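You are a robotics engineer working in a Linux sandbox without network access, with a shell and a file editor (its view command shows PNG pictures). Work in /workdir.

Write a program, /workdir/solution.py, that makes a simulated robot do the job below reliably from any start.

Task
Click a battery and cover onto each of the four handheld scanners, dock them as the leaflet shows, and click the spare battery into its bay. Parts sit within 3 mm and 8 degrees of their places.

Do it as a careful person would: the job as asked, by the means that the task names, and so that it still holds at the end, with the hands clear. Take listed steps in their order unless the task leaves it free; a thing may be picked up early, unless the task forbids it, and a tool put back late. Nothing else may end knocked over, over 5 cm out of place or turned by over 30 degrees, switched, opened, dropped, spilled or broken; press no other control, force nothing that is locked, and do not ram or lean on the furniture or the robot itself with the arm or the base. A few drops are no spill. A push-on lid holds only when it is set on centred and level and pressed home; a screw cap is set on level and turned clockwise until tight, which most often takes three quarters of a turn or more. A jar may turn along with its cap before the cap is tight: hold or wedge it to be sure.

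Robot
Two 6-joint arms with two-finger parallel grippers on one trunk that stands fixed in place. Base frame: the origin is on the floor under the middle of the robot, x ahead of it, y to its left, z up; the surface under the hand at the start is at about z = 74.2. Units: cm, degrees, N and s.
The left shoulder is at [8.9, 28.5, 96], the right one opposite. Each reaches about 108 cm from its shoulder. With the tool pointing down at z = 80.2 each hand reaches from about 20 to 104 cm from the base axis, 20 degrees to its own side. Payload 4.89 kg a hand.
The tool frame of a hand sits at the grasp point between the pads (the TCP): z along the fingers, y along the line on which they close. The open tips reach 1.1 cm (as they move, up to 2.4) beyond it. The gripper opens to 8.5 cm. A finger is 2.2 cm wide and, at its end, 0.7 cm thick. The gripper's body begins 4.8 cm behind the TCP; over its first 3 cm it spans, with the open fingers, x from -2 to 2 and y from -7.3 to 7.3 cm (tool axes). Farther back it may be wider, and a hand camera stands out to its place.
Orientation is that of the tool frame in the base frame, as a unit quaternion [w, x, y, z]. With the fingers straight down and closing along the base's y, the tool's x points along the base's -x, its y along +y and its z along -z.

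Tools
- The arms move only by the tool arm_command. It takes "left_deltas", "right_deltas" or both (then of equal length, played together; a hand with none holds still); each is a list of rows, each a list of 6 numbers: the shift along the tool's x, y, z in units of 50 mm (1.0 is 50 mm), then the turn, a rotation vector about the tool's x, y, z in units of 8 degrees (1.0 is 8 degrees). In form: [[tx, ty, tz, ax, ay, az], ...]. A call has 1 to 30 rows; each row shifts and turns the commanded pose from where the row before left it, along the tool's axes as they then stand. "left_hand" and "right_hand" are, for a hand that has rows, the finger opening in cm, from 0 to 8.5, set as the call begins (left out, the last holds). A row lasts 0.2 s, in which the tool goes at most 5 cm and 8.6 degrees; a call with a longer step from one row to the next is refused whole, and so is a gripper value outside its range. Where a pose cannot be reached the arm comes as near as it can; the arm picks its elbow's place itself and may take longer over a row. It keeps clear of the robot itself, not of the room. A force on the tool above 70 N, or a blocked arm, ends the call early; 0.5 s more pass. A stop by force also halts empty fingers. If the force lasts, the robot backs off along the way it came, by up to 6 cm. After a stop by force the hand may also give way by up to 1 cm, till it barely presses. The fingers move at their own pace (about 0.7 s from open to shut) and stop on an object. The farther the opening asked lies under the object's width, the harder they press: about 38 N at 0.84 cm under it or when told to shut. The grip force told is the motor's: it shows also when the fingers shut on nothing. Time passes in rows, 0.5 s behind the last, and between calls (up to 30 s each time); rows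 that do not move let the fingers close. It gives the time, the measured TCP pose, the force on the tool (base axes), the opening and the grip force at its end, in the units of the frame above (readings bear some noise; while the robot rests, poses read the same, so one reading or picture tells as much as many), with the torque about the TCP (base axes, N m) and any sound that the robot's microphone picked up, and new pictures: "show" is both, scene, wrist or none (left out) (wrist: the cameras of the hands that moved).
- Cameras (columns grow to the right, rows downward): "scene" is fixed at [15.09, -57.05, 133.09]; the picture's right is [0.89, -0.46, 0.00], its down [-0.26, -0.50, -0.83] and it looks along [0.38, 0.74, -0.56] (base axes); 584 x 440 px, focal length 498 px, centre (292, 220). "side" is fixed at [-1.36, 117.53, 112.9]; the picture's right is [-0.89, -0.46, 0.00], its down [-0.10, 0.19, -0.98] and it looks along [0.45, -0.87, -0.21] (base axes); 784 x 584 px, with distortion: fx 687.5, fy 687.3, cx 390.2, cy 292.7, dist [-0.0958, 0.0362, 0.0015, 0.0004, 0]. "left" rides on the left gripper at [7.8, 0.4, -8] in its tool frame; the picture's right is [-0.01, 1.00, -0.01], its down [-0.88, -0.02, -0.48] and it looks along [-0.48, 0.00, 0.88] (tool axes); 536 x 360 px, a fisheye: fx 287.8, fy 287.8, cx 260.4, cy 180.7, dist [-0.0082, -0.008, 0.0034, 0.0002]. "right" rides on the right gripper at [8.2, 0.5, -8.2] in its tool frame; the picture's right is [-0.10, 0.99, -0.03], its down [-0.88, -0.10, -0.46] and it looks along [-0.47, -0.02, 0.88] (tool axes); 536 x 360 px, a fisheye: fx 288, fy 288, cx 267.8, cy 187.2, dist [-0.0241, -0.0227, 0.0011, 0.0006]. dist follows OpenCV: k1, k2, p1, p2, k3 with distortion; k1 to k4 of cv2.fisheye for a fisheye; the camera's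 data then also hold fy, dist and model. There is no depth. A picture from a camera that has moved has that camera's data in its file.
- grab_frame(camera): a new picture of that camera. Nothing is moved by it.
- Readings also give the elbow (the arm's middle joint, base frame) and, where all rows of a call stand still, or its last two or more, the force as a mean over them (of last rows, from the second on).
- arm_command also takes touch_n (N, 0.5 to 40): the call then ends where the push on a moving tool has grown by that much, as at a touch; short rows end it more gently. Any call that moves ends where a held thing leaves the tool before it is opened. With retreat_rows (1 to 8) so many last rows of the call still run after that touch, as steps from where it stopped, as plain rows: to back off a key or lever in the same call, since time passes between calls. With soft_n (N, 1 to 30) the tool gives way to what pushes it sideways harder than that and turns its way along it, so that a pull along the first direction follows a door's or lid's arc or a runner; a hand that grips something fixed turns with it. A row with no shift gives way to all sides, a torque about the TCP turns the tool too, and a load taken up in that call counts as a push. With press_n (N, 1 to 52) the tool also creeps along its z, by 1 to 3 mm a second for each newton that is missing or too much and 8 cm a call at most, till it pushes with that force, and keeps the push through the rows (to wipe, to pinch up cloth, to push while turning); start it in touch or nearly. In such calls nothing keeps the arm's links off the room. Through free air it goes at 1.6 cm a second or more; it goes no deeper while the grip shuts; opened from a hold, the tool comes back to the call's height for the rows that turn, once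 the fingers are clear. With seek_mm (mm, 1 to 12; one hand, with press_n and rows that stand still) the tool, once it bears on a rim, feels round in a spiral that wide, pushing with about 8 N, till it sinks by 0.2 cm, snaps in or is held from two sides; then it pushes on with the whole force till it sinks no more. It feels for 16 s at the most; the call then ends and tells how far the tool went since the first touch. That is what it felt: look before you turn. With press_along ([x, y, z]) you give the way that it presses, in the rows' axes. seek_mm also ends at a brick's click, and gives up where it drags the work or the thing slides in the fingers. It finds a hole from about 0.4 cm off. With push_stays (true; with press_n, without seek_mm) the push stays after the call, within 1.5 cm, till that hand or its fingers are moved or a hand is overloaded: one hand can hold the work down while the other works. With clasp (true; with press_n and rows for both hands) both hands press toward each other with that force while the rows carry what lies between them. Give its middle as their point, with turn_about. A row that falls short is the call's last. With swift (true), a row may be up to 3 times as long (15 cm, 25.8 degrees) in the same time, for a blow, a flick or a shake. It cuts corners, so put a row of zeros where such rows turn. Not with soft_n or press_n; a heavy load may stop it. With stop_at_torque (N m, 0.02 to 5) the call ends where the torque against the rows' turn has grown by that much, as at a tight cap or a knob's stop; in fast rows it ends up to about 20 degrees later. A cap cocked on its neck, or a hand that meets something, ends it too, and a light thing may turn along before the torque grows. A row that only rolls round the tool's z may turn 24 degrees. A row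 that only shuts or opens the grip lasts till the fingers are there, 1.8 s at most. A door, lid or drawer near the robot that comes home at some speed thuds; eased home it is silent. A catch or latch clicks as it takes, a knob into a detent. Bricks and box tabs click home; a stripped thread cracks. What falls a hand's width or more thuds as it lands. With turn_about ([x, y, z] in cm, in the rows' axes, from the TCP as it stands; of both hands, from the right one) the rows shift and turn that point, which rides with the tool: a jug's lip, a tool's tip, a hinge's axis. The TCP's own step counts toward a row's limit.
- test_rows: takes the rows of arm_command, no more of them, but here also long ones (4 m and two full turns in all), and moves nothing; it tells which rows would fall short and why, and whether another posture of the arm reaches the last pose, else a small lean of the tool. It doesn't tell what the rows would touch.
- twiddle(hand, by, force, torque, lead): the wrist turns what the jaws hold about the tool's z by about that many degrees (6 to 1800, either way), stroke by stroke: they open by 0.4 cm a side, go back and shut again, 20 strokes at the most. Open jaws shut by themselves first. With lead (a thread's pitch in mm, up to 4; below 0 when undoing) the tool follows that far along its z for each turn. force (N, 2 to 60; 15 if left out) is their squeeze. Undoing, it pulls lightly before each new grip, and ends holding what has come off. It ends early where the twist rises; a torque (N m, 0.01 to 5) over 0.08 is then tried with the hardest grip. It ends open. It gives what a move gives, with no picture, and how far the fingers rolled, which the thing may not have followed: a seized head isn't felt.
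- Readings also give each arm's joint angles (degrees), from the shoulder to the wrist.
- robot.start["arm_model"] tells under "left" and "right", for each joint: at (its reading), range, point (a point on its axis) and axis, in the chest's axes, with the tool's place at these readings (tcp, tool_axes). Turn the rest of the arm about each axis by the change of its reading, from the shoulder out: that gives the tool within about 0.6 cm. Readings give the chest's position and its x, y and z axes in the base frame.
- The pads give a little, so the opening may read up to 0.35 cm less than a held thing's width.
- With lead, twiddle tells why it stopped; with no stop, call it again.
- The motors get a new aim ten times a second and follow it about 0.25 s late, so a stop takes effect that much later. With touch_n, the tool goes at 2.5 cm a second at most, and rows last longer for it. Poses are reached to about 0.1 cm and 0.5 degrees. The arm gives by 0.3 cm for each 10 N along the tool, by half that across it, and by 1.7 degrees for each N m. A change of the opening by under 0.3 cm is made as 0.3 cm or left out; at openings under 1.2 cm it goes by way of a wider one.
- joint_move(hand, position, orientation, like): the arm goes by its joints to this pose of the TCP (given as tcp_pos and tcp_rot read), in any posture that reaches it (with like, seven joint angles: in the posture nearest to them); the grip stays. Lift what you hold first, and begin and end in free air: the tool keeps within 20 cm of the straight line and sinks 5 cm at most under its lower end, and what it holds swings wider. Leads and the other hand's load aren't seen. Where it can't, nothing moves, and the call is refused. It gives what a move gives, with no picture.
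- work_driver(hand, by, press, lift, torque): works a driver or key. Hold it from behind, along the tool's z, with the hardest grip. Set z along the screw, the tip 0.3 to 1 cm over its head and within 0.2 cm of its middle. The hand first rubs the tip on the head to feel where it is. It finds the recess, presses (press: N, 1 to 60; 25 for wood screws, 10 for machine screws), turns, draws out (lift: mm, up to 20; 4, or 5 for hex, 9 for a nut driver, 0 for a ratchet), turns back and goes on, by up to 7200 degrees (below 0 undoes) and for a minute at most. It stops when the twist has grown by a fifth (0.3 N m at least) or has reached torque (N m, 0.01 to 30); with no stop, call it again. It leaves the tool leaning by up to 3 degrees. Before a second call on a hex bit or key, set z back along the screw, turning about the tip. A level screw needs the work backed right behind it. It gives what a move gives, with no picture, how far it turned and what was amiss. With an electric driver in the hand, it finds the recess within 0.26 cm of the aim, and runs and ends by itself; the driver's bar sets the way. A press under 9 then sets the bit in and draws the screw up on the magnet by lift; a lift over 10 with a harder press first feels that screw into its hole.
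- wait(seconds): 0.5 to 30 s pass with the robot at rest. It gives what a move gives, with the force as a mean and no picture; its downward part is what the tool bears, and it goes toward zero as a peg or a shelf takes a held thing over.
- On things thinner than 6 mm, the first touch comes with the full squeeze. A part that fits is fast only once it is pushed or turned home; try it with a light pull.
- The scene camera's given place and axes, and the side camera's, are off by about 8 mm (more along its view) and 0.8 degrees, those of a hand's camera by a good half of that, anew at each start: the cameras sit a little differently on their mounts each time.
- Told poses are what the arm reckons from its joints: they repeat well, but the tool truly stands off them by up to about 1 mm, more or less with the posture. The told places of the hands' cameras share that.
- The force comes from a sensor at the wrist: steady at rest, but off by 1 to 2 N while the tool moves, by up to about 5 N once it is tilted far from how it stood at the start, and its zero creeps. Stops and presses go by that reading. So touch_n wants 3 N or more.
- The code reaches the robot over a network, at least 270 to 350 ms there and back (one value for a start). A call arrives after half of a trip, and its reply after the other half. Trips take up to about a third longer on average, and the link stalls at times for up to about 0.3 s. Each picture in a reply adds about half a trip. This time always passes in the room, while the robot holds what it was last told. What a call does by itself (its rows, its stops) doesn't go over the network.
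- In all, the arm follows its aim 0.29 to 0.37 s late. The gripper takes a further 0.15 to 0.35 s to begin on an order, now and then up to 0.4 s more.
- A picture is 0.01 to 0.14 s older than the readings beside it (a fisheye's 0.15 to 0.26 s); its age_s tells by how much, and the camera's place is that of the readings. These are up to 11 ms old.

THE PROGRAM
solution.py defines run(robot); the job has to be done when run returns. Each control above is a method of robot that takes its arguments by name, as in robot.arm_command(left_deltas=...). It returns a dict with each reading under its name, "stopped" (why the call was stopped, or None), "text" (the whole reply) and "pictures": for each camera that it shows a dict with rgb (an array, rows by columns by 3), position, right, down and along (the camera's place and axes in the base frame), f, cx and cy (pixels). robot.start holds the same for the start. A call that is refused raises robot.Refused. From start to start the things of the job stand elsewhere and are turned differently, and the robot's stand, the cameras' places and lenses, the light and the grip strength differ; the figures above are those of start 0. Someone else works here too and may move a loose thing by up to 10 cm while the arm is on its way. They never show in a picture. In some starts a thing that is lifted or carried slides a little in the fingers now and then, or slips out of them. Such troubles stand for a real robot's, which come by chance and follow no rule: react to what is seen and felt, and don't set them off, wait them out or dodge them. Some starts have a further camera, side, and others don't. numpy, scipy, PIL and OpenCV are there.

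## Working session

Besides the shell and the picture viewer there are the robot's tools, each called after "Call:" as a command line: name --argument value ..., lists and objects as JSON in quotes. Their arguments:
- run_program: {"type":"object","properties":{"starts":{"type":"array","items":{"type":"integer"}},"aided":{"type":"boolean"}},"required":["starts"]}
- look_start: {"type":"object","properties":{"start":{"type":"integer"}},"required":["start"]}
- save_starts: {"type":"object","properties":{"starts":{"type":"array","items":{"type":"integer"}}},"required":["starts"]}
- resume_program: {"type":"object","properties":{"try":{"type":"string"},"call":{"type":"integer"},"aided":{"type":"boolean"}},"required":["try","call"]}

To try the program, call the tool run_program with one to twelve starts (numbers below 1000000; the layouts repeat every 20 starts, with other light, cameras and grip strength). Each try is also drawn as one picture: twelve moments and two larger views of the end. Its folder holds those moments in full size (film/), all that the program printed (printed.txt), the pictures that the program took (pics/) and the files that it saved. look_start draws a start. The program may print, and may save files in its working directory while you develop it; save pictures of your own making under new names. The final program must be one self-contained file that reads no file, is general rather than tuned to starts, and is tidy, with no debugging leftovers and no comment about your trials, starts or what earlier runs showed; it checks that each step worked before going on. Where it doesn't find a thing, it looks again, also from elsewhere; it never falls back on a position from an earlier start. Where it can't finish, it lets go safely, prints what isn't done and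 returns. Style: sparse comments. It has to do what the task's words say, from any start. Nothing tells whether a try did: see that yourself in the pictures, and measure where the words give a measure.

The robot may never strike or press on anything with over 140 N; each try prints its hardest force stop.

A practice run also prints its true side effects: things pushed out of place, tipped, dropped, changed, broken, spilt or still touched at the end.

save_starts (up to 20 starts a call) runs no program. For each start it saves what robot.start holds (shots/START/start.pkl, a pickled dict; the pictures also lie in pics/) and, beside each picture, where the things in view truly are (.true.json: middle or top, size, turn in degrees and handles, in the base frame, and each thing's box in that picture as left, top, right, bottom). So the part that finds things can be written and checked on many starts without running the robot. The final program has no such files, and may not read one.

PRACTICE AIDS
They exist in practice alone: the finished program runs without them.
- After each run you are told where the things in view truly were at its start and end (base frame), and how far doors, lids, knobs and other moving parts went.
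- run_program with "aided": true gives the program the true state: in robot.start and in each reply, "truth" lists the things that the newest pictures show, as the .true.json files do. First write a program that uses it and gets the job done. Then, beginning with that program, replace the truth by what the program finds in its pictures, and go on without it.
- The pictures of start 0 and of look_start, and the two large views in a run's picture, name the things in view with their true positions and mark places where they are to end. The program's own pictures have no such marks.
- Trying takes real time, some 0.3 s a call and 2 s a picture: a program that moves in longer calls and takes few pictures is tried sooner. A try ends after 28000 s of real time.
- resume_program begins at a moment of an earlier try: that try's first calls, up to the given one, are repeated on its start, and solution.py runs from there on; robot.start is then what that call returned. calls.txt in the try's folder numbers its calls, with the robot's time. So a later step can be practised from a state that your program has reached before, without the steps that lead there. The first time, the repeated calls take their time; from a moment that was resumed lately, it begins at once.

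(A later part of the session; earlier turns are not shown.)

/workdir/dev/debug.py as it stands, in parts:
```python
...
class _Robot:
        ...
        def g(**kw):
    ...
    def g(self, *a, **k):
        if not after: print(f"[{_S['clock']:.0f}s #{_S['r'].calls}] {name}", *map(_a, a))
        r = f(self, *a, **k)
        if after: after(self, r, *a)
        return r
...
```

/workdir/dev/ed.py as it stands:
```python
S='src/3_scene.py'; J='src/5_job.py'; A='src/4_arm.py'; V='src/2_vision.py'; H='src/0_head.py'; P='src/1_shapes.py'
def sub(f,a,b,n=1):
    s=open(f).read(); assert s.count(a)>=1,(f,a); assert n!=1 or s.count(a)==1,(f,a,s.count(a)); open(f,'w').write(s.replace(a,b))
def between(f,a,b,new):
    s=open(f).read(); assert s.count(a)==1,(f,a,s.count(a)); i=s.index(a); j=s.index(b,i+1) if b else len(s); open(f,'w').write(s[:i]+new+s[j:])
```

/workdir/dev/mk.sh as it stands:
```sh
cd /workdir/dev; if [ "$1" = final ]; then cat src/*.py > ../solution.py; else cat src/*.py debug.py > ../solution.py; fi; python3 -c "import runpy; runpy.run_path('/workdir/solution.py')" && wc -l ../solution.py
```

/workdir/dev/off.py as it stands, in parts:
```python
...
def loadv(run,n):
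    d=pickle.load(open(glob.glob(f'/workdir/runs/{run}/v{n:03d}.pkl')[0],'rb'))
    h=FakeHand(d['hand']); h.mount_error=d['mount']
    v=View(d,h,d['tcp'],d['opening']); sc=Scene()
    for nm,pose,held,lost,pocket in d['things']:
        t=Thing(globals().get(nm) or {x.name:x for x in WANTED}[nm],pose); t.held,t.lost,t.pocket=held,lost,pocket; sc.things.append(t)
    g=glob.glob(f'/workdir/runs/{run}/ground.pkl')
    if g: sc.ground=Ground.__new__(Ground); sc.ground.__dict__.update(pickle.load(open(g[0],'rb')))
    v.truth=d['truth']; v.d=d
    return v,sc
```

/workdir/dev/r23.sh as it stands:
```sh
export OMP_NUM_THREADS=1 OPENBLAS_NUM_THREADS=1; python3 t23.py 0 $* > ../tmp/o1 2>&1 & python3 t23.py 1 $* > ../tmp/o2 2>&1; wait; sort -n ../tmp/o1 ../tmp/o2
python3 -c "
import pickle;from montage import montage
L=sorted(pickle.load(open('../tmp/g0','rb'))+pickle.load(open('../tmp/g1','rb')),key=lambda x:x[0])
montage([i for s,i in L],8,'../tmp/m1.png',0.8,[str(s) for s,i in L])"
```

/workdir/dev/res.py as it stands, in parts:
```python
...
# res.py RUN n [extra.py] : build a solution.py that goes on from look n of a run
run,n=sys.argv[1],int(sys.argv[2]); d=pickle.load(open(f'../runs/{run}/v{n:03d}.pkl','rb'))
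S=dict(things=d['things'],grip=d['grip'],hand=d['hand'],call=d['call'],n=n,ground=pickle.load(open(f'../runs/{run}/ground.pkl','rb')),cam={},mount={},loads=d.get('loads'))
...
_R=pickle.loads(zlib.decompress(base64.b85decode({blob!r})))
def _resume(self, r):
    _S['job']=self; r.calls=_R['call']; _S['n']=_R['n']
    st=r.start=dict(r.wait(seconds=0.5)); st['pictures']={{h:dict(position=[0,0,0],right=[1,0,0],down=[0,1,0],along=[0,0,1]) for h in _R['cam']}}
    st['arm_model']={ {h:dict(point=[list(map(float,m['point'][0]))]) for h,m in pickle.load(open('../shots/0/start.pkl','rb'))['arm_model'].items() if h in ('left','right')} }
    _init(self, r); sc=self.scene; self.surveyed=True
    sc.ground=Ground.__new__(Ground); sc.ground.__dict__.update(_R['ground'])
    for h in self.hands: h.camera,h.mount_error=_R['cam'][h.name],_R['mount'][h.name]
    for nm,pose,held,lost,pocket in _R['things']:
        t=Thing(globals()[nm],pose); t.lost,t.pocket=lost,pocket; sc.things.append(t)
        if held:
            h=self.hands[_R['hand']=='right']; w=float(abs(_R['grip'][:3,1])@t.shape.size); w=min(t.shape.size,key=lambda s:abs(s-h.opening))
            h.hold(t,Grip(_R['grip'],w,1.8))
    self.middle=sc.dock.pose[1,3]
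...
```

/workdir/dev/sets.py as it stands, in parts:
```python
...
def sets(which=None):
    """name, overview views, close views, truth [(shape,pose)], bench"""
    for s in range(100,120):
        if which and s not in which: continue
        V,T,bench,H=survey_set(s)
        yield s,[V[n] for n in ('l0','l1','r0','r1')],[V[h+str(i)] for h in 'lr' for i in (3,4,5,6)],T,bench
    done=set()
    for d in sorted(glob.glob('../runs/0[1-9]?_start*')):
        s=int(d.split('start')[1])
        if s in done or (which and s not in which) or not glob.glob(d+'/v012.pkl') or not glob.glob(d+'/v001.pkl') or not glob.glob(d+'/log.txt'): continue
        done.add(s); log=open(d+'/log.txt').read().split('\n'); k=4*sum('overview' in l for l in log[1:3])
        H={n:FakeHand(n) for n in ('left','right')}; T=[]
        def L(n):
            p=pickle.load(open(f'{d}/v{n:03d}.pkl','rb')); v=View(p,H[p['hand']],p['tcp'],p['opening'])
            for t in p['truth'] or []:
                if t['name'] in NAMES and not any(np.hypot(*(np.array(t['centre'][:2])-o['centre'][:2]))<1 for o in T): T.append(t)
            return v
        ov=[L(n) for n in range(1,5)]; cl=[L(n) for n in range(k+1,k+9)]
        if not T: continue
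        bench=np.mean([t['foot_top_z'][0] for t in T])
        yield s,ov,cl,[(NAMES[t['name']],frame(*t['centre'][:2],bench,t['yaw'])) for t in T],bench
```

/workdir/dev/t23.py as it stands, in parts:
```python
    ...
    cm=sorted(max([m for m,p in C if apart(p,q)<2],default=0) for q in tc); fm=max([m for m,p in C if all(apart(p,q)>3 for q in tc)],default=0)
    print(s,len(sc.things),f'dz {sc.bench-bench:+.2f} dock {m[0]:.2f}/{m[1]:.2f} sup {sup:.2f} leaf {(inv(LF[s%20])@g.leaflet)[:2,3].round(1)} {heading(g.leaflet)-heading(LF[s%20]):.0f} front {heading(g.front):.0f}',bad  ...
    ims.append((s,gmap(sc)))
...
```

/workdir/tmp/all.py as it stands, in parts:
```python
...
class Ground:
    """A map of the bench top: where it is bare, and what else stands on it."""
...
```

```bash
cd /workdir/dev && sed -i 's/LF\[s%20\]/LF.get(s%20,g.leaflet)/g' t23.py && time bash r23.sh
```

```text
1 10 dz -0.11 dock 0.72/0.00 sup 0.93 leaf [-0.  -0.2] 0 front -101  13s
5 10 dz -0.13 dock 0.67/0.24 sup 0.92 leaf [0.5 0.4] 0 front -104  13s
8 10 dz -0.06 dock 0.75/0.00 sup 0.94 leaf [-0.4  0.3] 0 front -81  12s
9 10 dz -0.07 dock 0.64/0.00 sup 0.74 leaf [ 0.2 -0.3] -1 front -81  13s
12 10 dz -0.05 dock 0.62/0.00 sup 0.87 leaf [0.4 0.2] 1 front -77  15s
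16 10 dz -0.05 dock 0.73/0.00 sup 0.92 leaf [-0.5  0.1] -0 front -78  13s
100 10 dz -0.11 dock 0.58/0.00 sup 0.92 leaf [-0.3  0.2] 0 front -78  10s
101 10 dz -0.05 dock 0.65/0.00 sup 0.89 leaf [-0.1 -0.1] 0 front -101  10s
102 10 dz -0.07 dock 0.68/0.28 sup 0.90 leaf [-0.1  0.6] 0 front -81  14s
103 10 dz -0.04 dock 0.61/0.00 sup 0.92 leaf [0.1 0.1] 1 front -77  12s
104 10 dz -0.09 dock 0.72/0.24 sup 0.93 leaf [0.  0.3] 0 front -103  14s
105 10 dz -0.02 dock 0.64/0.00 sup 0.89 leaf [0.1 0.1] -2 front -104  13s
106 10 dz -0.07 dock 0.65/0.23 sup 0.93 leaf [-0.   0.2] 0 front -90  13s
107 10 dz +0.01 dock 0.64/0.27 sup 0.93 leaf [0.1 0.2] 1 front -85  12s
108 10 dz -0.06 dock 0.72/0.00 sup 0.94 leaf [-0.5  0.2] -1 front -81  13s
109 10 dz -0.14 dock 0.55/0.00 sup 0.75 leaf [-0.2  0.2] 0 front -81  13s
110 10 dz -0.06 dock 0.69/0.21 sup 0.91 leaf [-0.3  1.3] 0 front -89  13s
111 10 dz -0.03 dock 0.68/0.00 sup 0.92 leaf [0.1 0.2] -0 front -86  13s
112 10 dz -0.01 dock 0.64/0.00 sup 0.87 leaf [-0.1 -0.2] -0 front -77  12s
113 10 dz -0.08 dock 0.64/0.23 sup 0.91 leaf [-0.3  0.4] 1 front -81  13s
114 10 dz -0.11 dock 0.65/0.00 sup 0.91 leaf [0. 0.] 0 front -98  12s
115 10 dz -0.17 dock 0.69/0.20 sup 0.91 leaf [0.6 0.5] 1 front -80  15s
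116 10 dz -0.17 dock 0.75/0.00 sup 0.92 leaf [-0.4  0.6] -0 front -78  12s
117 10 dz -0.08 dock 0.67/0.00 sup 0.88 leaf [-0.  -0.2] -0 front -84  12s
118 10 dz -0.03 dock 0.63/0.00 sup 0.93 leaf [0.  1.6] 3 front -83  10s
119 10 dz -0.05 dock 0.57/0.28 sup 0.92 leaf [ 0.4 -0. ] 0 front -76  12s
200 10 dz -0.07 dock 0.73/0.00 sup 0.92 leaf [0.2 0.3] 0 front -78  12s
201 10 dz -0.05 dock 0.63/0.00 sup 0.91 leaf [-0.   0.4] 0 front -101  9s
202 10 dz -0.02 dock 0.57/0.28 sup 0.88 leaf [-0.   0.1] 0 front -81  11s
203 10 dz -0.08 dock 0.62/0.23 sup 0.89 leaf [0.4 0.5] 2 front -78  11s
204 10 dz -0.06 dock 0.76/0.00 sup 0.92 leaf [-0.   1.2] -2 front -103  11s
205 10 dz -0.12 dock 0.69/0.22 sup 0.91 leaf [0.5 0.4] 0 front -104  12s
206 10 dz -0.10 dock 0.70/0.25 sup 0.94 leaf [-0.1  0.1] 0 front -91  13s
207 10 dz -0.09 dock 0.63/0.27 sup 0.91 leaf [0.6 0.6] 0 front -84  11s
208 10 dz -0.15 dock 0.78/0.26 sup 0.94 leaf [0.1 0.3] 0 front -81  11s
209 10 dz -0.08 dock 0.63/0.00 sup 0.72 leaf [-0.  -0.3] -0 front -82  13s
210 10 dz -0.10 dock 0.55/0.27 sup 0.90 leaf [0.2 0.5] -1 front -89  11s
211 10 dz -0.02 dock 0.60/0.25 sup 0.92 leaf [0.1 0.6] -0 front -86  10s
212 10 dz -0.06 dock 0.69/0.00 sup 0.89 leaf [-0.2  0.3] 0 front -78  13s
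213 10 dz -0.13 dock 0.70/0.24 sup 0.92 leaf [ 0.3 -0. ] 0 front -81  11s
214 10 dz -0.06 dock 0.60/0.00 sup 0.90 leaf [0. 0.] 0 front -98  12s
215 10 dz -0.08 dock 0.68/0.22 sup 0.92 leaf [0.  0.4] -0 front -80  12s
216 10 dz -0.06 dock 0.76/0.00 sup 0.93 leaf [-0.9  1. ] 2 front -78  12s
217 10 dz -0.11 dock 0.66/0.00 sup 0.91 leaf [-0.   0.4] -0 front -84  13s
218 10 dz -0.04 dock 0.62/0.23 sup 0.91 leaf [0.3 0.4] 0 front -83  13s
219 10 dz -0.11 dock 0.60/0.00 sup 0.91 leaf [-0.2 -0. ] 0 front -76  11s
220 10 dz -0.06 dock 0.68/0.00 sup 0.95 leaf [0.  0.3] 0 front -79  10s
221 10 dz -0.05 dock 0.66/0.00 sup 0.88 leaf [-0.5  0.5] 0 front -101  10s
real	4m54.933s
user	9m32.591s
sys	0m1.692s
```

```bash
cd /workdir/dev && python3 - <<'E'
from ed import *
sub('off.py',"""    v.truth=d['truth']; v.d=d
""","""    if g:
        sc.bench,sc.calibrated=sc.ground.z,True
        if not hasattr(sc.ground,'plain'):
            sc.ground.plain=None; pickle.dump(sc.ground.__dict__,open(g[0],'wb'))
            k=next(k for k in range(13,40) if len(loadv(run,k)[1].things)==14); v0,s0=loadv(run,k); ov=[loadv(run,i)[0] for i in range(1,5)]
            M={}
            for i in range(k,k+25):
                try: w=loadv(run,i)[0]; M[w.hand.name]=w.hand.mount_error
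                except IndexError: break
            for w in ov: w.hand.mount_error=M.get(w.hand.name,np.zeros(6))
            s0.ground=None; sc.ground=Ground(ov,s0); pickle.dump(sc.ground.__dict__,open(g[0],'wb'))
    v.truth=d['truth']; v.d=d
""")
sub('res.py',"sc.ground.__dict__.update(_R['ground'])\n","sc.ground.__dict__.update(_R['ground']); sc.bench,sc.calibrated=sc.ground.z,True\n")
E
grep -B3 -A1 "slipped" ../runs/0*/log.txt | grep -E "left the tool|slipped|\] " | cut -c1-170 | sed 's/..\/runs\///; s/\/log.txt//; s/F=.*op=/op=/' | awk '/\] /{last=$0} /left the tool/{print last; print "   ",$0}' | cut -c1-140; bash mk.sh
```

```text
014_start16-    v43 confirm COVERED(50.6,7.6,-86) True sup 0.99 shown 1.00 err [-0.08  0.05 -0.05] yaw -0.2 tilt 0
    014_start16-      #219 touch_n=None z=81.94 op=0.09 heard=None stopped in row 5 (left hand): the held thing left the tool; the command
014_start5-[374s #160] insert right [LOADED(56.9,-17.3,-107)]
    014_start5-      #161 touch_n=None z=81.93 op=1.48 heard=None stopped in row 6 (right hand): the held thing left the tool; the command
015_start201-[226s #85] insert left [SCANNER(56.9,-21.2,-105)]
    015_start201-      #86 touch_n=None z=83.5 op=0.0 heard=None stopped in row 14 (left hand): the held thing left the tool; the commanded
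015_start207-    v22 confirm BATTERY(73.8,33.6,167) True sup 1.00 shown 1.00 err [ 0.02  0.03 -0.03] yaw 0.3 tilt 0
    015_start207-      #84 touch_n=None z=82.61 op=2.48 heard=None stopped in row 5 (left hand): the held thing left the tool; the comman
020_start216-    v37 confirm COVERED(46.3,29.6,-101) True sup 0.89 shown 0.95 err [-0.04 -0.03 -0.06] yaw -0.2 tilt 0
    020_start216-      #162 touch_n=None z=81.95 op=0.7 heard=None stopped in row 5 (left hand): the held thing left the tool; the commande
020_start216-    v51 confirm COVERED(46.3,29.5,-102) True sup 0.86 shown 0.96 err [-0.02  0.05 -0.06] yaw -0.3 tilt 0
    020_start216-      #245 touch_n=None z=81.99 op=4.32 heard=None stopped in row 5 (left hand): the held thing left the tool; the comman
020_start216-[639s #261] dock right 3
    020_start216-      #263 touch_n=None z=93.1 op=0.0 heard=None stopped in row 25 (right hand): the held thing left the tool; the comma
020_start217-[153s #54] insert left [SCANNER(58.4,14.4,-75)]
    020_start217-      #55 touch_n=None z=82.26 op=0.0 heard=None stopped in row 12 (left hand): the held thing left the tool; the command
020_start217-[256s #98] insert right [SCANNER(60.8,-2.8,-84)]
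    020_start217-      #99 touch_n=None z=81.91 op=0.0 heard=None stopped in row 6 (right hand): the held thing left the tool; the commanded
020_start217-[664s #271] dock right 2
    020_start217-      #273 touch_n=None z=94.31 op=0.0 heard=None stopped in row 11 (right hand): the held thing left the tool; the command
020_start219-[571s #226] insert left [LOADED(49.1,11.0,-58)]
    020_start219-      #227 touch_n=None z=82.26 op=0.64 heard=None stopped in row 6 (left hand): the held thing left the tool; the command
020_start219-[594s #237] insert left [LOADED(49.1,11.0,-58)]
    020_start219-      #238 touch_n=None z=82.26 op=0.84 heard=None stopped in row 8 (left hand): the held thing left the tool; the comman
1550 ../solution.py
```

Call:
run_program --starts '[218,222,223,224,225,226,227,228,229,230,231,233]' --aided true

```text
start 218: the program ran to its end; ended at 898 s after 338 calls; force stops 0; side effects: none; picture: runs/024_start218/film.png
truly, at the start (base frame, cm): charging dock middle [77.7, 12.9, 77.0], turned -74.0 degrees; handheld scanner middle [56.4, 29.8, 76.0], turned -91.0 degrees; handheld scanner middle [58.4, 17.5, 76.0], turned -68.0 degrees; handheld scanner middle [58.7, 9.0, 76.0], turned -78.0 degrees; handheld scanner middle [59.9, -0.2, 76.0], turned -88.0 degrees; scanner battery middle [52.2, 45.3, 75.5], turned 151.0 degrees; scanner battery middle [63.9, -13.9, 75.5], turned -176.0 degrees; scanner battery middle [63.1, 47.9, 75.5], turned 113.0 degrees; scanner battery middle [63.0, 40.5, 75.5], turned -47.0 degrees; scanner battery middle [72.5, -14.2, 75.5], turned -61.0 degrees; battery cover middle [55.2, -14.7, 75.7], turned 95.0 degrees; battery cover middle [79.9, 47.4, 75.7], turned 151.0 degrees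; battery cover middle [75.4, 39.2, 75.7], turned -145.0 degrees; battery cover middle [94.3, -19.5, 75.7], turned -88.0 degrees; orange lead middle [64.1, 52.9, 75.2]; orange lead middle [63.9, 53.5, 75.4]
truly, at the end (base frame, cm): charging dock middle [77.7, 12.9, 77.0], turned -74.0 degrees; handheld scanner middle [84.8, 1.1, 83.7], turned 106.0 degrees; handheld scanner middle [77.6, 26.6, 83.7], turned 106.0 degrees; handheld scanner middle [82.4, 9.6, 83.7], turned 106.0 degrees; handheld scanner middle [80.0, 18.1, 83.7], turned 106.0 degrees; scanner battery middle [86.1, 1.5, 84.3], turned 106.0 degrees; scanner battery middle [81.3, 18.5, 84.3], turned -74.0 degrees; scanner battery middle [74.9, 12.1, 76.9], turned 106.0 degrees; scanner battery middle [78.9, 27.0, 84.3], turned -74.0 degrees; scanner battery middle [83.7, 10.0, 84.3], turned 106.0 degrees; battery cover middle [81.4, 18.5, 84.3], turned 106.0 degrees; battery cover middle [86.3, 1.5, 84.3], turned 106.0 degrees; battery cover middle [79.1, 27.0, 84.3], turned -74.0 degrees; battery cover middle [83.9, 10.0, 84.3], turned 106.0 degrees; orange plug middle [49.8, 54.1, 75.5], turned -111.0 degrees; orange plug middle [49.7, 50.9, 75.5], turned -82.0 degrees
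done
tilts [([84.8, 1.1, 83.7], 90), ([77.6, 26.6, 83.7], 90), ([82.4, 9.6, 83.7], 90), ([80.0, 18.1, 83.7], 90)]
cpu 56 calls 338 pics 71 clock 897.8

start 222: the program ran to its end; ended at 744 s after 299 calls; force stops 0; side effects: none; picture: runs/024_start222/film.png
truly, at the start (base frame, cm): charging dock middle [76.5, 20.3, 76.6], turned -91.0 degrees; handheld scanner middle [55.7, 31.0, 75.6], turned -66.0 degrees; handheld scanner middle [59.0, 23.2, 75.6], turned -73.0 degrees; handheld scanner middle [59.1, 15.3, 75.6], turned -78.0 degrees; handheld scanner middle [59.9, 2.1, 75.6], turned -108.0 degrees; scanner battery middle [61.3, 50.5, 75.2], turned 138.0 degrees; scanner battery middle [50.3, 50.3, 75.2], turned 25.0 degrees; scanner battery middle [79.8, -1.9, 75.2], turned -103.0 degrees; scanner battery middle [55.2, 41.6, 75.2], turned -80.0 degrees; scanner battery middle [66.4, -7.7, 75.2], turned -15.0 degrees; battery cover middle [58.6, -8.4, 75.3], turned 148.0 degrees; battery cover middle [80.7, 44.1, 75.3], turned -100.0 degrees; battery cover middle [87.5, 24.3, 75.3], turned 166.0 degrees; battery cover middle [92.0, -5.4, 75.3], turned 163.0 degrees; orange plug middle [48.1, 57.9, 75.1], turned -68.0 degrees; orange lead middle [61.7, 62.6, 75.0]
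truly, at the end (base frame, cm): charging dock middle [76.5, 20.3, 76.6], turned -91.0 degrees; handheld scanner middle [80.0, 15.8, 83.3], turned 89.0 degrees; handheld scanner middle [79.8, 7.0, 83.3], turned 89.0 degrees; handheld scanner middle [80.2, 33.5, 83.3], turned 89.0 degrees; handheld scanner middle [80.0, 24.6, 83.3], turned 90.0 degrees; scanner battery middle [81.2, 7.0, 83.9], turned 89.0 degrees; scanner battery middle [81.3, 15.8, 83.9], turned 89.0 degrees; scanner battery middle [81.5, 24.6, 83.9], turned -90.0 degrees; scanner battery middle [81.6, 33.4, 83.9], turned -91.0 degrees; scanner battery middle [73.6, 20.4, 76.6], turned 90.0 degrees; battery cover middle [81.6, 24.6, 83.9], turned 90.0 degrees; battery cover middle [81.5, 15.8, 83.9], turned 89.0 degrees; battery cover middle [81.4, 7.0, 83.9], turned 89.0 degrees; battery cover middle [81.8, 33.4, 83.9], turned 89.0 degrees; orange plug middle [48.1, 57.9, 75.1], turned -68.0 degrees; orange plug middle [49.9, 62.8, 75.1], turned -75.0 degrees
done
tilts [([80.0, 15.8, 83.3], 90), ([79.8, 7.0, 83.3], 90), ([80.2, 33.5, 83.3], 90), ([80.0, 24.6, 83.3], 90)]
cpu 44 calls 299 pics 62 clock 743.6

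start 223: the program ran to its end; ended at 727 s after 294 calls; force stops 0; side effects: none; picture: runs/024_start223/film.png
truly, at the start (base frame, cm): charging dock middle [75.6, 14.0, 75.6], turned -78.0 degrees; handheld scanner middle [52.4, 27.7, 74.6], turned -86.0 degrees; handheld scanner middle [57.9, 15.1, 74.6], turned -80.0 degrees; handheld scanner middle [57.1, 5.7, 74.6], turned -76.0 degrees; handheld scanner middle [62.5, -2.8, 74.6], turned -76.0 degrees; scanner battery middle [58.2, 41.3, 74.2], turned 26.0 degrees; scanner battery middle [68.9, 40.5, 74.2], turned 77.0 degrees; scanner battery middle [56.3, -13.1, 74.2], turned -170.0 degrees; scanner battery middle [45.9, 40.6, 74.2], turned -173.0 degrees; scanner battery middle [84.8, 26.7, 74.2], turned -168.0 degrees; battery cover middle [71.0, -10.5, 74.3], turned -43.0 degrees; battery cover middle [68.9, 49.0, 74.3], turned -132.0 degrees; battery cover middle [95.8, -16.5, 74.3], turned -161.0 degrees; battery cover middle [88.5, -7.8, 74.3], turned 3.0 degrees; orange plug middle [48.3, 51.8, 74.1], turned -44.0 degrees; orange lead middle [61.1, 56.7, 74.1]
truly, at the end (base frame, cm): charging dock middle [75.6, 14.0, 75.6], turned -78.0 degrees; handheld scanner middle [81.8, 1.7, 82.3], turned 102.0 degrees; handheld scanner middle [79.9, 10.5, 82.3], turned 102.0 degrees; handheld scanner middle [78.1, 19.0, 82.3], turned 102.0 degrees; handheld scanner middle [76.3, 27.6, 82.3], turned 102.0 degrees; scanner battery middle [81.2, 10.8, 82.9], turned 102.0 degrees; scanner battery middle [72.7, 13.4, 75.6], turned 102.0 degrees; scanner battery middle [77.6, 27.9, 82.9], turned -78.0 degrees; scanner battery middle [83.1, 2.0, 82.9], turned -78.0 degrees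; scanner battery middle [79.4, 19.3, 82.9], turned -78.0 degrees; battery cover middle [77.8, 27.9, 82.9], turned -78.0 degrees; battery cover middle [83.3, 2.1, 82.9], turned -78.0 degrees; battery cover middle [79.6, 19.3, 82.9], turned -78.0 degrees; battery cover middle [81.4, 10.8, 82.9], turned 102.0 degrees; orange plug middle [44.8, 57.1, 74.1], turned -101.0 degrees; orange plug middle [48.3, 51.8, 74.1], turned -44.0 degrees
done
tilts [([81.8, 1.7, 82.3], 90), ([79.9, 10.5, 82.3], 90), ([78.1, 19.0, 82.3], 90), ([76.3, 27.6, 82.3], 90)]
cpu 45 calls 294 pics 62 clock 727.3

start 224: the program ran to its end; ended at 816 s after 319 calls; force stops 0; side effects: none; picture: runs/024_start224/film.png
truly, at the start (base frame, cm): charging dock middle [72.4, -7.9, 76.7], turned -100.0 degrees; handheld scanner middle [59.2, 8.3, 75.7], turned -99.0 degrees; handheld scanner middle [55.7, 0.5, 75.7], turned -103.0 degrees; handheld scanner middle [54.1, -10.0, 75.7], turned -97.0 degrees; handheld scanner middle [53.6, -19.5, 75.7], turned -106.0 degrees; scanner battery middle [56.6, 23.2, 75.3], turned -179.0 degrees; scanner battery middle [55.4, -29.8, 75.3], turned 100.0 degrees; scanner battery middle [89.9, 19.8, 75.3], turned 107.0 degrees; scanner battery middle [86.1, -3.4, 75.3], turned 143.0 degrees; scanner battery middle [78.3, 22.0, 75.3], turned 167.0 degrees; battery cover middle [47.1, -25.4, 75.5], turned -100.0 degrees; battery cover middle [61.9, 18.2, 75.5], turned 163.0 degrees; battery cover middle [64.1, -37.5, 75.5], turned -31.0 degrees; battery cover middle [74.2, -38.3, 75.5], turned -152.0 degrees; small parcel middle [67.1, -54.3, 78.0], turned -102.0 degrees; small parcel middle [53.6, -49.5, 78.6], turned -103.0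 degrees
truly, at the end (base frame, cm): charging dock middle [72.5, -7.9, 76.7], turned -100.0 degrees; handheld scanner middle [73.6, -21.5, 83.4], turned 80.0 degrees; handheld scanner middle [76.8, -4.2, 83.4], turned 80.0 degrees; handheld scanner middle [75.2, -12.8, 83.4], turned 80.0 degrees; handheld scanner middle [78.5, 4.4, 83.4], turned 80.0 degrees; scanner battery middle [69.6, -7.4, 76.7], turned -100.0 degrees; scanner battery middle [79.8, 4.1, 84.0], turned 80.0 degrees; scanner battery middle [78.1, -4.4, 84.0], turned -100.0 degrees; scanner battery middle [76.5, -13.1, 84.0], turned 80.0 degrees; scanner battery middle [74.9, -21.8, 84.0], turned 80.0 degrees; battery cover middle [76.7, -13.1, 84.0], turned -100.0 degrees; battery cover middle [75.1, -21.8, 84.0], turned 80.0 degrees; battery cover middle [80.0, 4.1, 84.0], turned -100.0 degrees; battery cover middle [78.3, -4.5, 84.0], turned -100.0 degrees; small parcel middle [52.0, -57.4, 79.2], turned -102.0 degrees; small parcel middle [53.6, -49.5, 78.6], turned -103.0 degrees
done
tilts [([73.6, -21.5, 83.4], 90), ([76.8, -4.2, 83.4], 90), ([75.2, -12.8, 83.4], 90), ([78.5, 4.4, 83.4], 91)]
cpu 48 calls 319 pics 66 clock 815.5

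start 225: the program ran to its end; ended at 673 s after 277 calls; force stops 0; side effects: none; picture: runs/024_start225/film.png
truly, at the start (base frame, cm): charging dock middle [73.7, -24.8, 75.7], turned -102.0 degrees; handheld scanner middle [60.0, -7.9, 74.7], turned 64.0 degrees; handheld scanner middle [56.9, -17.2, 74.7], turned -108.0 degrees; handheld scanner middle [55.5, -25.8, 74.7], turned -113.0 degrees; handheld scanner middle [53.2, -36.0, 74.7], turned -94.0 degrees; scanner battery middle [85.4, -28.0, 74.2], turned -30.0 degrees; scanner battery middle [58.6, 2.3, 74.2], turned -113.0 degrees; scanner battery middle [69.9, 9.3, 74.2], turned 40.0 degrees; scanner battery middle [65.9, -51.3, 74.2], turned -164.0 degrees; scanner battery middle [91.9, -6.6, 74.2], turned 163.0 degrees; battery cover middle [74.5, -0.8, 74.4], turned 4.0 degrees; battery cover middle [57.8, -47.5, 74.4], turned 17.0 degrees; battery cover middle [81.6, -44.8, 74.4], turned -179.0 degrees; battery cover middle [45.8, -51.4, 74.4], turned -128.0 degrees; small parcel middle [51.0, -65.6, 77.6], turned -99.0 degrees; small parcel middle [64.8, -69.5, 77.0], turned -98.0 degrees
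truly, at the end (base frame, cm): charging dock middle [73.7, -24.8, 75.7], turned -102.0 degrees; handheld scanner middle [76.2, -29.9, 82.4], turned 78.0 degrees; handheld scanner middle [78.1, -21.3, 82.4], turned 78.0 degrees; handheld scanner middle [74.3, -38.5, 82.4], turned 78.0 degrees; handheld scanner middle [80.0, -12.8, 82.4], turned 78.0 degrees; scanner battery middle [75.6, -38.8, 83.0], turned -102.0 degrees; scanner battery middle [79.4, -21.6, 83.0], turned 78.0 degrees; scanner battery middle [77.6, -30.2, 83.0], turned -102.0 degrees; scanner battery middle [81.3, -13.1, 83.0], turned -102.0 degrees; scanner battery middle [70.8, -24.2, 75.7], turned 77.0 degrees; battery cover middle [77.7, -30.2, 83.0], turned 78.0 degrees; battery cover middle [75.8, -38.9, 83.0], turned 78.0 degrees; battery cover middle [79.6, -21.6, 83.0], turned -102.0 degrees; battery cover middle [81.5, -13.1, 83.0], turned 78.0 degrees; small parcel middle [51.0, -65.6, 77.6], turned -99.0 degrees; small parcel middle [50.0, -73.6, 78.2], turned -98.0 degrees
done
tilts [([76.2, -29.9, 82.4], 90), ([78.1, -21.3, 82.4], 90), ([74.3, -38.5, 82.4], 90), ([80.0, -12.8, 82.4], 90)]
cpu 42 calls 277 pics 61 clock 672.5

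start 226: the program ran to its end; ended at 791 s after 316 calls; force stops 0; side effects: none; picture: runs/024_start226/film.png
truly, at the start (base frame, cm): charging dock middle [63.6, 0.1, 75.2], turned -89.0 degrees; handheld scanner middle [45.6, 15.5, 74.2], turned -98.0 degrees; handheld scanner middle [46.8, 6.1, 74.2], turned -80.0 degrees; handheld scanner middle [47.9, -2.7, 74.2], turned -89.0 degrees; handheld scanner middle [47.4, -14.4, 74.2], turned -79.0 degrees; scanner battery middle [44.1, 23.5, 73.7], turned -1.0 degrees; scanner battery middle [78.0, -26.6, 73.7], turned 96.0 degrees; scanner battery middle [44.2, 31.2, 73.7], turned 119.0 degrees; scanner battery middle [75.0, 16.5, 73.7], turned -107.0 degrees; scanner battery middle [54.4, -21.8, 73.7], turned -164.0 degrees; battery cover middle [41.0, -25.9, 73.9], turned -149.0 degrees; battery cover middle [64.3, -28.6, 73.9], turned -49.0 degrees; battery cover middle [56.4, 29.5, 73.9], turned -136.0 degrees; battery cover middle [68.9, 29.9, 73.9], turned -119.0 degrees; small parcel middle [59.9, -43.4, 76.5], turned -89.0 degrees; small parcel middle [60.2, -52.8, 77.3], turned 90.0 degrees
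truly, at the end (base frame, cm): charging dock middle [63.6, 0.1, 75.2], turned -89.0 degrees; handheld scanner middle [67.2, -4.3, 81.9], turned 91.0 degrees; handheld scanner middle [67.1, 4.5, 81.9], turned 91.0 degrees; handheld scanner middle [67.3, -13.1, 81.9], turned 91.0 degrees; handheld scanner middle [67.0, 13.2, 81.9], turned 91.0 degrees; scanner battery middle [68.6, -4.3, 82.5], turned 91.0 degrees; scanner battery middle [60.7, 0.0, 75.2], turned 91.0 degrees; scanner battery middle [68.4, 4.6, 82.5], turned 91.0 degrees; scanner battery middle [68.7, -13.1, 82.5], turned -89.0 degrees; scanner battery middle [68.3, 13.2, 82.5], turned 91.0 degrees; battery cover middle [68.5, 13.2, 82.5], turned 91.0 degrees; battery cover middle [68.9, -13.1, 82.5], turned -89.0 degrees; battery cover middle [68.7, -4.3, 82.5], turned -89.0 degrees; battery cover middle [68.6, 4.6, 82.5], turned -89.0 degrees; small parcel middle [45.9, -49.8, 77.7], turned -89.0 degrees; small parcel middle [46.1, -57.8, 76.4], turned -89.0 degrees
the right hand missed the battery
a battery is no longer in its place
done
tilts [([67.2, -4.3, 81.9], 90), ([67.1, 4.5, 81.9], 90), ([67.3, -13.1, 81.9], 90), ([67.0, 13.2, 81.9], 90)]
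cpu 53 calls 316 pics 66 clock 790.6

start 227: the program ran to its end; ended at 987 s after 395 calls; force stops 0; side effects: none; picture: runs/024_start227/film.png
truly, at the start (base frame, cm): charging dock middle [79.2, 0.1, 76.1], turned -84.0 degrees; handheld scanner middle [60.1, 17.5, 75.1], turned -100.0 degrees; handheld scanner middle [60.8, 5.7, 75.1], turned -72.0 degrees; handheld scanner middle [62.1, -6.0, 75.1], turned -80.0 degrees; handheld scanner middle [62.7, -15.9, 75.1], turned -73.0 degrees; scanner battery middle [64.8, 34.8, 74.6], turned -140.0 degrees; scanner battery middle [54.9, 32.3, 74.6], turned -37.0 degrees; scanner battery middle [59.9, -25.0, 74.6], turned -167.0 degrees; scanner battery middle [73.8, 33.6, 74.6], turned 167.0 degrees; scanner battery middle [88.4, 30.8, 74.6], turned -152.0 degrees; battery cover middle [80.0, 24.5, 74.8], turned 128.0 degrees; battery cover middle [67.8, -25.0, 74.8], turned 12.0 degrees; battery cover middle [82.1, -25.1, 74.8], turned 11.0 degrees; battery cover middle [94.2, -22.0, 74.8], turned -16.0 degrees; orange lead middle [70.5, 40.9, 74.4]; orange lead middle [69.2, 47.5, 74.4]
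truly, at the end (base frame, cm): charging dock middle [79.2, 0.1, 76.1], turned -84.0 degrees; handheld scanner middle [84.2, -12.6, 82.8], turned 96.0 degrees; handheld scanner middle [82.3, 4.8, 82.8], turned 96.0 degrees; handheld scanner middle [81.4, 13.6, 82.8], turned 97.0 degrees; handheld scanner middle [83.2, -3.9, 82.8], turned 97.0 degrees; scanner battery middle [83.6, 4.9, 83.4], turned -84.0 degrees; scanner battery middle [85.6, -12.5, 83.4], turned -84.0 degrees; scanner battery middle [84.5, -3.7, 83.4], turned -83.0 degrees; scanner battery middle [82.7, 13.7, 83.4], turned 97.0 degrees; scanner battery middle [76.3, -0.3, 76.1], turned -84.0 degrees; battery cover middle [85.8, -12.5, 83.4], turned 96.0 degrees; battery cover middle [84.7, -3.7, 83.4], turned 97.0 degrees; battery cover middle [82.9, 13.7, 83.4], turned -83.0 degrees; battery cover middle [83.8, 4.9, 83.4], turned -84.0 degrees; orange plug middle [49.7, 53.4, 74.6], turned 6.0 degrees; orange plug middle [53.3, 53.8, 74.6], turned 6.0 degrees
done
tilts [([84.2, -12.6, 82.8], 91), ([82.3, 4.8, 82.8], 90), ([81.4, 13.6, 82.8], 90), ([83.2, -3.9, 82.8], 90)]
cpu 46 calls 395 pics 68 clock 986.4

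start 228: the program ran to its end; ended at 1057 s after 418 calls; force stops 0; side effects: none; picture: runs/024_start228/film.png
truly, at the start (base frame, cm): charging dock middle [72.7, 16.1, 76.9], turned -89.0 degrees; handheld scanner middle [51.8, 30.6, 75.9], turned -67.0 degrees; handheld scanner middle [56.8, 16.5, 75.9], turned -156.0 degrees; handheld scanner middle [86.9, 9.6, 75.9], turned 180.0 degrees; handheld scanner middle [56.5, -1.3, 75.9], turned -90.0 degrees; scanner battery middle [76.1, -10.7, 75.4], turned -57.0 degrees; scanner battery middle [74.0, 43.1, 75.4], turned -57.0 degrees; scanner battery middle [65.3, 43.8, 75.4], turned -144.0 degrees; scanner battery middle [44.8, 48.8, 75.4], turned 102.0 degrees; scanner battery middle [66.6, 54.3, 75.4], turned 124.0 degrees; battery cover middle [53.9, -14.4, 75.6], turned 9.0 degrees; battery cover middle [62.0, -12.5, 75.6], turned -161.0 degrees; battery cover middle [50.0, 39.1, 75.6], turned 78.0 degrees; battery cover middle [92.7, -5.9, 75.6], turned -48.0 degrees; orange plug middle [46.0, 54.7, 75.4], turned -80.0 degrees; orange plug middle [45.9, 59.1, 75.4], turned -86.0 degrees
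truly, at the end (base frame, cm): charging dock middle [72.7, 16.1, 76.9], turned -89.0 degrees; handheld scanner middle [76.5, 2.9, 83.6], turned 91.0 degrees; handheld scanner middle [76.1, 20.6, 83.6], turned 91.0 degrees; handheld scanner middle [76.3, 11.8, 83.6], turned 91.0 degrees; handheld scanner middle [76.0, 29.3, 83.6], turned 91.0 degrees; scanner battery middle [77.4, 29.3, 84.2], turned -89.0 degrees; scanner battery middle [77.7, 11.8, 84.2], turned -89.0 degrees; scanner battery middle [77.5, 20.6, 84.2], turned -89.0 degrees; scanner battery middle [77.8, 2.9, 84.2], turned -89.0 degrees; scanner battery middle [69.8, 16.0, 76.8], turned 91.0 degrees; battery cover middle [77.6, 29.3, 84.2], turned 91.0 degrees; battery cover middle [77.9, 11.8, 84.2], turned -89.0 degrees; battery cover middle [78.0, 3.0, 84.2], turned 91.0 degrees; battery cover middle [77.7, 20.6, 84.2], turned -89.0 degrees; orange plug middle [46.0, 54.7, 75.4], turned -80.0 degrees; orange plug middle [45.9, 59.1, 75.4], turned -86.0 degrees
not all four covers are in sight
done
tilts [([76.5, 2.9, 83.6], 90), ([76.1, 20.6, 83.6], 90), ([76.3, 11.8, 83.6], 90), ([76.0, 29.3, 83.6], 90)]
cpu 96 calls 418 pics 103 clock 1056.4

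start 229: the program ran to its end; ended at 860 s after 350 calls; force stops 0; side effects: none; picture: runs/024_start229/film.png
truly, at the start (base frame, cm): charging dock middle [70.7, 11.3, 75.4], turned 86.0 degrees; handheld scanner middle [68.4, 35.1, 74.4], turned -83.0 degrees; handheld scanner middle [51.9, 13.6, 74.4], turned -88.0 degrees; handheld scanner middle [51.8, 2.7, 74.4], turned 102.0 degrees; handheld scanner middle [53.6, -8.8, 74.4], turned -97.0 degrees; scanner battery middle [42.6, 36.8, 74.0], turned -5.0 degrees; scanner battery middle [52.7, 36.9, 74.0], turned 32.0 degrees; scanner battery middle [83.6, 2.1, 74.0], turned 170.0 degrees; scanner battery middle [88.8, 43.4, 74.0], turned -18.0 degrees; scanner battery middle [65.6, 43.9, 74.0], turned -107.0 degrees; battery cover middle [51.1, -21.6, 74.2], turned 38.0 degrees; battery cover middle [60.2, -20.3, 74.2], turned -33.0 degrees; battery cover middle [70.3, -17.7, 74.2], turned 107.0 degrees; battery cover middle [81.6, -15.1, 74.2], turned 101.0 degrees; orange plug middle [44.9, 42.1, 73.9], turned -94.0 degrees; orange lead middle [58.1, 46.7, 73.7]
truly, at the end (base frame, cm): charging dock middle [70.8, 11.2, 75.4], turned 86.0 degrees; handheld scanner middle [68.2, 24.6, 82.1], turned -94.0 degrees; handheld scanner middle [67.0, 7.1, 82.1], turned -94.0 degrees; handheld scanner middle [67.6, 15.9, 82.1], turned -94.0 degrees; handheld scanner middle [66.4, -1.7, 82.1], turned -94.0 degrees; scanner battery middle [66.3, 16.0, 82.7], turned 86.0 degrees; scanner battery middle [65.6, 7.2, 82.7], turned 86.0 degrees; scanner battery middle [73.7, 11.0, 75.4], turned -94.0 degrees; scanner battery middle [65.0, -1.6, 82.7], turned 86.0 degrees; scanner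 battery middle [66.8, 24.7, 82.7], turned 86.0 degrees; battery cover middle [64.8, -1.6, 82.7], turned -94.0 degrees; battery cover middle [66.1, 16.0, 82.7], turned -94.0 degrees; battery cover middle [66.6, 24.7, 82.7], turned -94.0 degrees; battery cover middle [65.5, 7.2, 82.7], turned -94.0 degrees; orange plug middle [44.5, 53.3, 73.9], turned -56.0 degrees; orange plug middle [40.9, 61.7, 73.9], turned 9.0 degrees
the left hand missed the battery
done
tilts [([68.2, 24.6, 82.1], 90), ([67.0, 7.1, 82.1], 90), ([67.6, 15.9, 82.1], 90), ([66.4, -1.7, 82.1], 90)]
cpu 49 calls 350 pics 70 clock 859.9

start 230: the program ran to its end; ended at 768 s after 309 calls; force stops 0; side effects: none; picture: runs/024_start230/film.png
truly, at the start (base frame, cm): charging dock middle [78.3, -7.2, 76.5], turned -92.0 degrees; handheld scanner middle [59.5, 14.9, 75.5], turned -90.0 degrees; handheld scanner middle [60.3, 3.9, 75.5], turned -98.0 degrees; handheld scanner middle [60.4, -8.2, 75.5], turned -72.0 degrees; handheld scanner middle [61.2, -16.8, 75.5], turned -80.0 degrees; scanner battery middle [55.2, 25.7, 75.0], turned -140.0 degrees; scanner battery middle [89.9, -0.2, 75.0], turned -126.0 degrees; scanner battery middle [83.4, -31.2, 75.0], turned -144.0 degrees; scanner battery middle [69.0, -36.0, 75.0], turned 3.0 degrees; scanner battery middle [89.6, 24.5, 75.0], turned -149.0 degrees; battery cover middle [64.5, 25.3, 75.2], turned 151.0 degrees; battery cover middle [56.0, -36.6, 75.2], turned -7.0 degrees; battery cover middle [92.2, -30.2, 75.2], turned 87.0 degrees; battery cover middle [76.4, 18.5, 75.2], turned 167.0 degrees; orange lead middle [72.3, 31.7, 74.8]; orange lead middle [73.9, 35.7, 74.8]
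truly, at the end (base frame, cm): charging dock middle [78.3, -7.2, 76.5], turned -92.0 degrees; handheld scanner middle [81.8, -11.7, 83.2], turned 88.0 degrees; handheld scanner middle [81.5, -20.4, 83.2], turned 88.0 degrees; handheld scanner middle [82.2, 5.9, 83.2], turned 88.0 degrees; handheld scanner middle [82.0, -2.9, 83.2], turned 88.0 degrees; scanner battery middle [83.1, -11.8, 83.8], turned -92.0 degrees; scanner battery middle [83.6, 5.9, 83.8], turned -92.0 degrees; scanner battery middle [75.5, -7.1, 76.4], turned 88.0 degrees; scanner battery middle [83.4, -2.9, 83.8], turned -92.0 degrees; scanner battery middle [82.9, -20.5, 83.8], turned -92.0 degrees; battery cover middle [83.3, -11.8, 83.8], turned 88.0 degrees; battery cover middle [83.6, -2.9, 83.8], turned 88.0 degrees; battery cover middle [83.8, 5.9, 83.8], turned -92.0 degrees; battery cover middle [83.1, -20.5, 83.8], turned 88.0 degrees; orange plug middle [53.8, 47.2, 75.0], turned 1.0 degrees; small parcel middle [64.4, -58.6, 78.9], turned -89.0 degrees
done
tilts [([81.8, -11.7, 83.2], 90), ([81.5, -20.4, 83.2], 90), ([82.2, 5.9, 83.2], 90), ([82.0, -2.9, 83.2], 90)]
cpu 42 calls 309 pics 62 clock 767.9

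start 231: the program ran to its end; ended at 829 s after 331 calls; force stops 0; side effects: none; picture: runs/024_start231/film.png
truly, at the start (base frame, cm): charging dock middle [69.1, 14.1, 76.9], turned -86.0 degrees; handheld scanner middle [47.4, 24.0, 75.9], turned -97.0 degrees; handheld scanner middle [49.1, 14.4, 75.9], turned -99.0 degrees; handheld scanner middle [50.1, 2.0, 75.9], turned -94.0 degrees; handheld scanner middle [51.8, -7.8, 75.9], turned -71.0 degrees; scanner battery middle [45.2, 35.3, 75.5], turned 0.0 degrees; scanner battery middle [55.5, 33.5, 75.5], turned 107.0 degrees; scanner battery middle [55.3, -15.3, 75.5], turned -156.0 degrees; scanner battery middle [79.7, -19.0, 75.5], turned -93.0 degrees; scanner battery middle [77.7, 36.8, 75.5], turned -7.0 degrees; battery cover middle [47.2, -18.4, 75.7], turned -1.0 degrees; battery cover middle [71.1, 39.0, 75.7], turned -6.0 degrees; battery cover middle [64.2, -16.7, 75.7], turned 5.0 degrees; battery cover middle [53.5, 45.5, 75.7], turned 132.0 degrees; orange plug middle [71.6, 47.2, 75.4], turned -126.0 degrees; orange lead middle [59.7, 53.2, 75.2]
truly, at the end (base frame, cm): charging dock middle [69.1, 14.1, 76.9], turned -86.0 degrees; handheld scanner middle [73.0, 9.9, 83.7], turned 94.0 degrees; handheld scanner middle [72.4, 18.8, 83.7], turned 94.0 degrees; handheld scanner middle [73.5, 1.2, 83.7], turned 94.0 degrees; handheld scanner middle [71.9, 27.4, 83.7], turned 94.0 degrees; scanner battery middle [74.3, 10.0, 84.2], turned 94.0 degrees; scanner battery middle [73.8, 18.8, 84.3], turned -86.0 degrees; scanner battery middle [73.3, 27.5, 84.2], turned -86.0 degrees; scanner battery middle [74.9, 1.3, 84.2], turned -86.0 degrees; scanner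 battery middle [66.2, 13.9, 76.9], turned 94.0 degrees; battery cover middle [73.4, 27.5, 84.2], turned -86.0 degrees; battery cover middle [74.0, 18.9, 84.3], turned -86.0 degrees; battery cover middle [75.1, 1.3, 84.2], turned 94.0 degrees; battery cover middle [74.5, 10.0, 84.2], turned -86.0 degrees; small parcel middle [57.9, -54.8, 79.2], turned 91.0 degrees; orange plug middle [42.5, 60.8, 75.4], turned -95.0 degrees
done
tilts [([73.0, 9.9, 83.7], 90), ([72.4, 18.8, 83.7], 90), ([73.5, 1.2, 83.7], 90), ([71.9, 27.4, 83.7], 90)]
cpu 47 calls 331 pics 67 clock 829.0

start 233: the program ran to its end; ended at 743 s after 303 calls; force stops 0; side effects: none; picture: runs/024_start233/film.png
truly, at the start (base frame, cm): charging dock middle [66.5, 18.6, 75.4], turned -83.0 degrees; handheld scanner middle [45.7, 31.7, 74.4], turned -72.0 degrees; handheld scanner middle [49.6, 25.2, 74.4], turned -72.0 degrees; handheld scanner middle [49.3, 11.7, 74.4], turned -66.0 degrees; handheld scanner middle [52.1, 2.2, 74.4], turned -89.0 degrees; scanner battery middle [48.8, 53.6, 73.9], turned -170.0 degrees; scanner battery middle [62.9, 42.8, 73.9], turned 130.0 degrees; scanner battery middle [74.1, 53.9, 73.9], turned -92.0 degrees; scanner battery middle [49.4, 41.2, 73.9], turned -65.0 degrees; scanner battery middle [79.6, 13.2, 73.9], turned 32.0 degrees; battery cover middle [51.7, -11.7, 74.1], turned 27.0 degrees; battery cover middle [58.9, -6.8, 74.1], turned -134.0 degrees; battery cover middle [76.5, 31.5, 74.1], turned 165.0 degrees; battery cover middle [79.9, -8.0, 74.1], turned 14.0 degrees; orange lead middle [54.7, 58.5, 73.6]; orange lead middle [50.2, 64.1, 73.6]
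truly, at the end (base frame, cm): charging dock middle [66.5, 18.6, 75.4], turned -83.0 degrees; handheld scanner middle [71.7, 5.9, 82.1], turned 97.0 degrees; handheld scanner middle [70.5, 14.6, 82.1], turned 97.0 degrees; handheld scanner middle [69.4, 23.4, 82.1], turned 97.0 degrees; handheld scanner middle [68.3, 32.1, 82.1], turned 97.0 degrees; scanner battery middle [73.0, 6.0, 82.7], turned -83.0 degrees; scanner battery middle [70.8, 23.6, 82.7], turned 97.0 degrees; scanner battery middle [63.6, 18.2, 75.3], turned -83.0 degrees; scanner battery middle [71.9, 14.7, 82.7], turned 97.0 degrees; scanner battery middle [69.7, 32.3, 82.7], turned 97.0 degrees; battery cover middle [69.9, 32.3, 82.7], turned 97.0 degrees; battery cover middle [71.0, 23.6, 82.7], turned -83.0 degrees; battery cover middle [73.2, 6.0, 82.7], turned 97.0 degrees; battery cover middle [72.0, 14.8, 82.7], turned 97.0 degrees; orange plug middle [40.6, 56.8, 73.9], turned -72.0 degrees; orange plug middle [37.6, 57.9, 73.9], turned -76.0 degrees
done
tilts [([71.7, 5.9, 82.1], 90), ([70.5, 14.6, 82.1], 90), ([69.4, 23.4, 82.1], 90), ([68.3, 32.1, 82.1], 90)]
cpu 48 calls 303 pics 63 clock 742.5
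```

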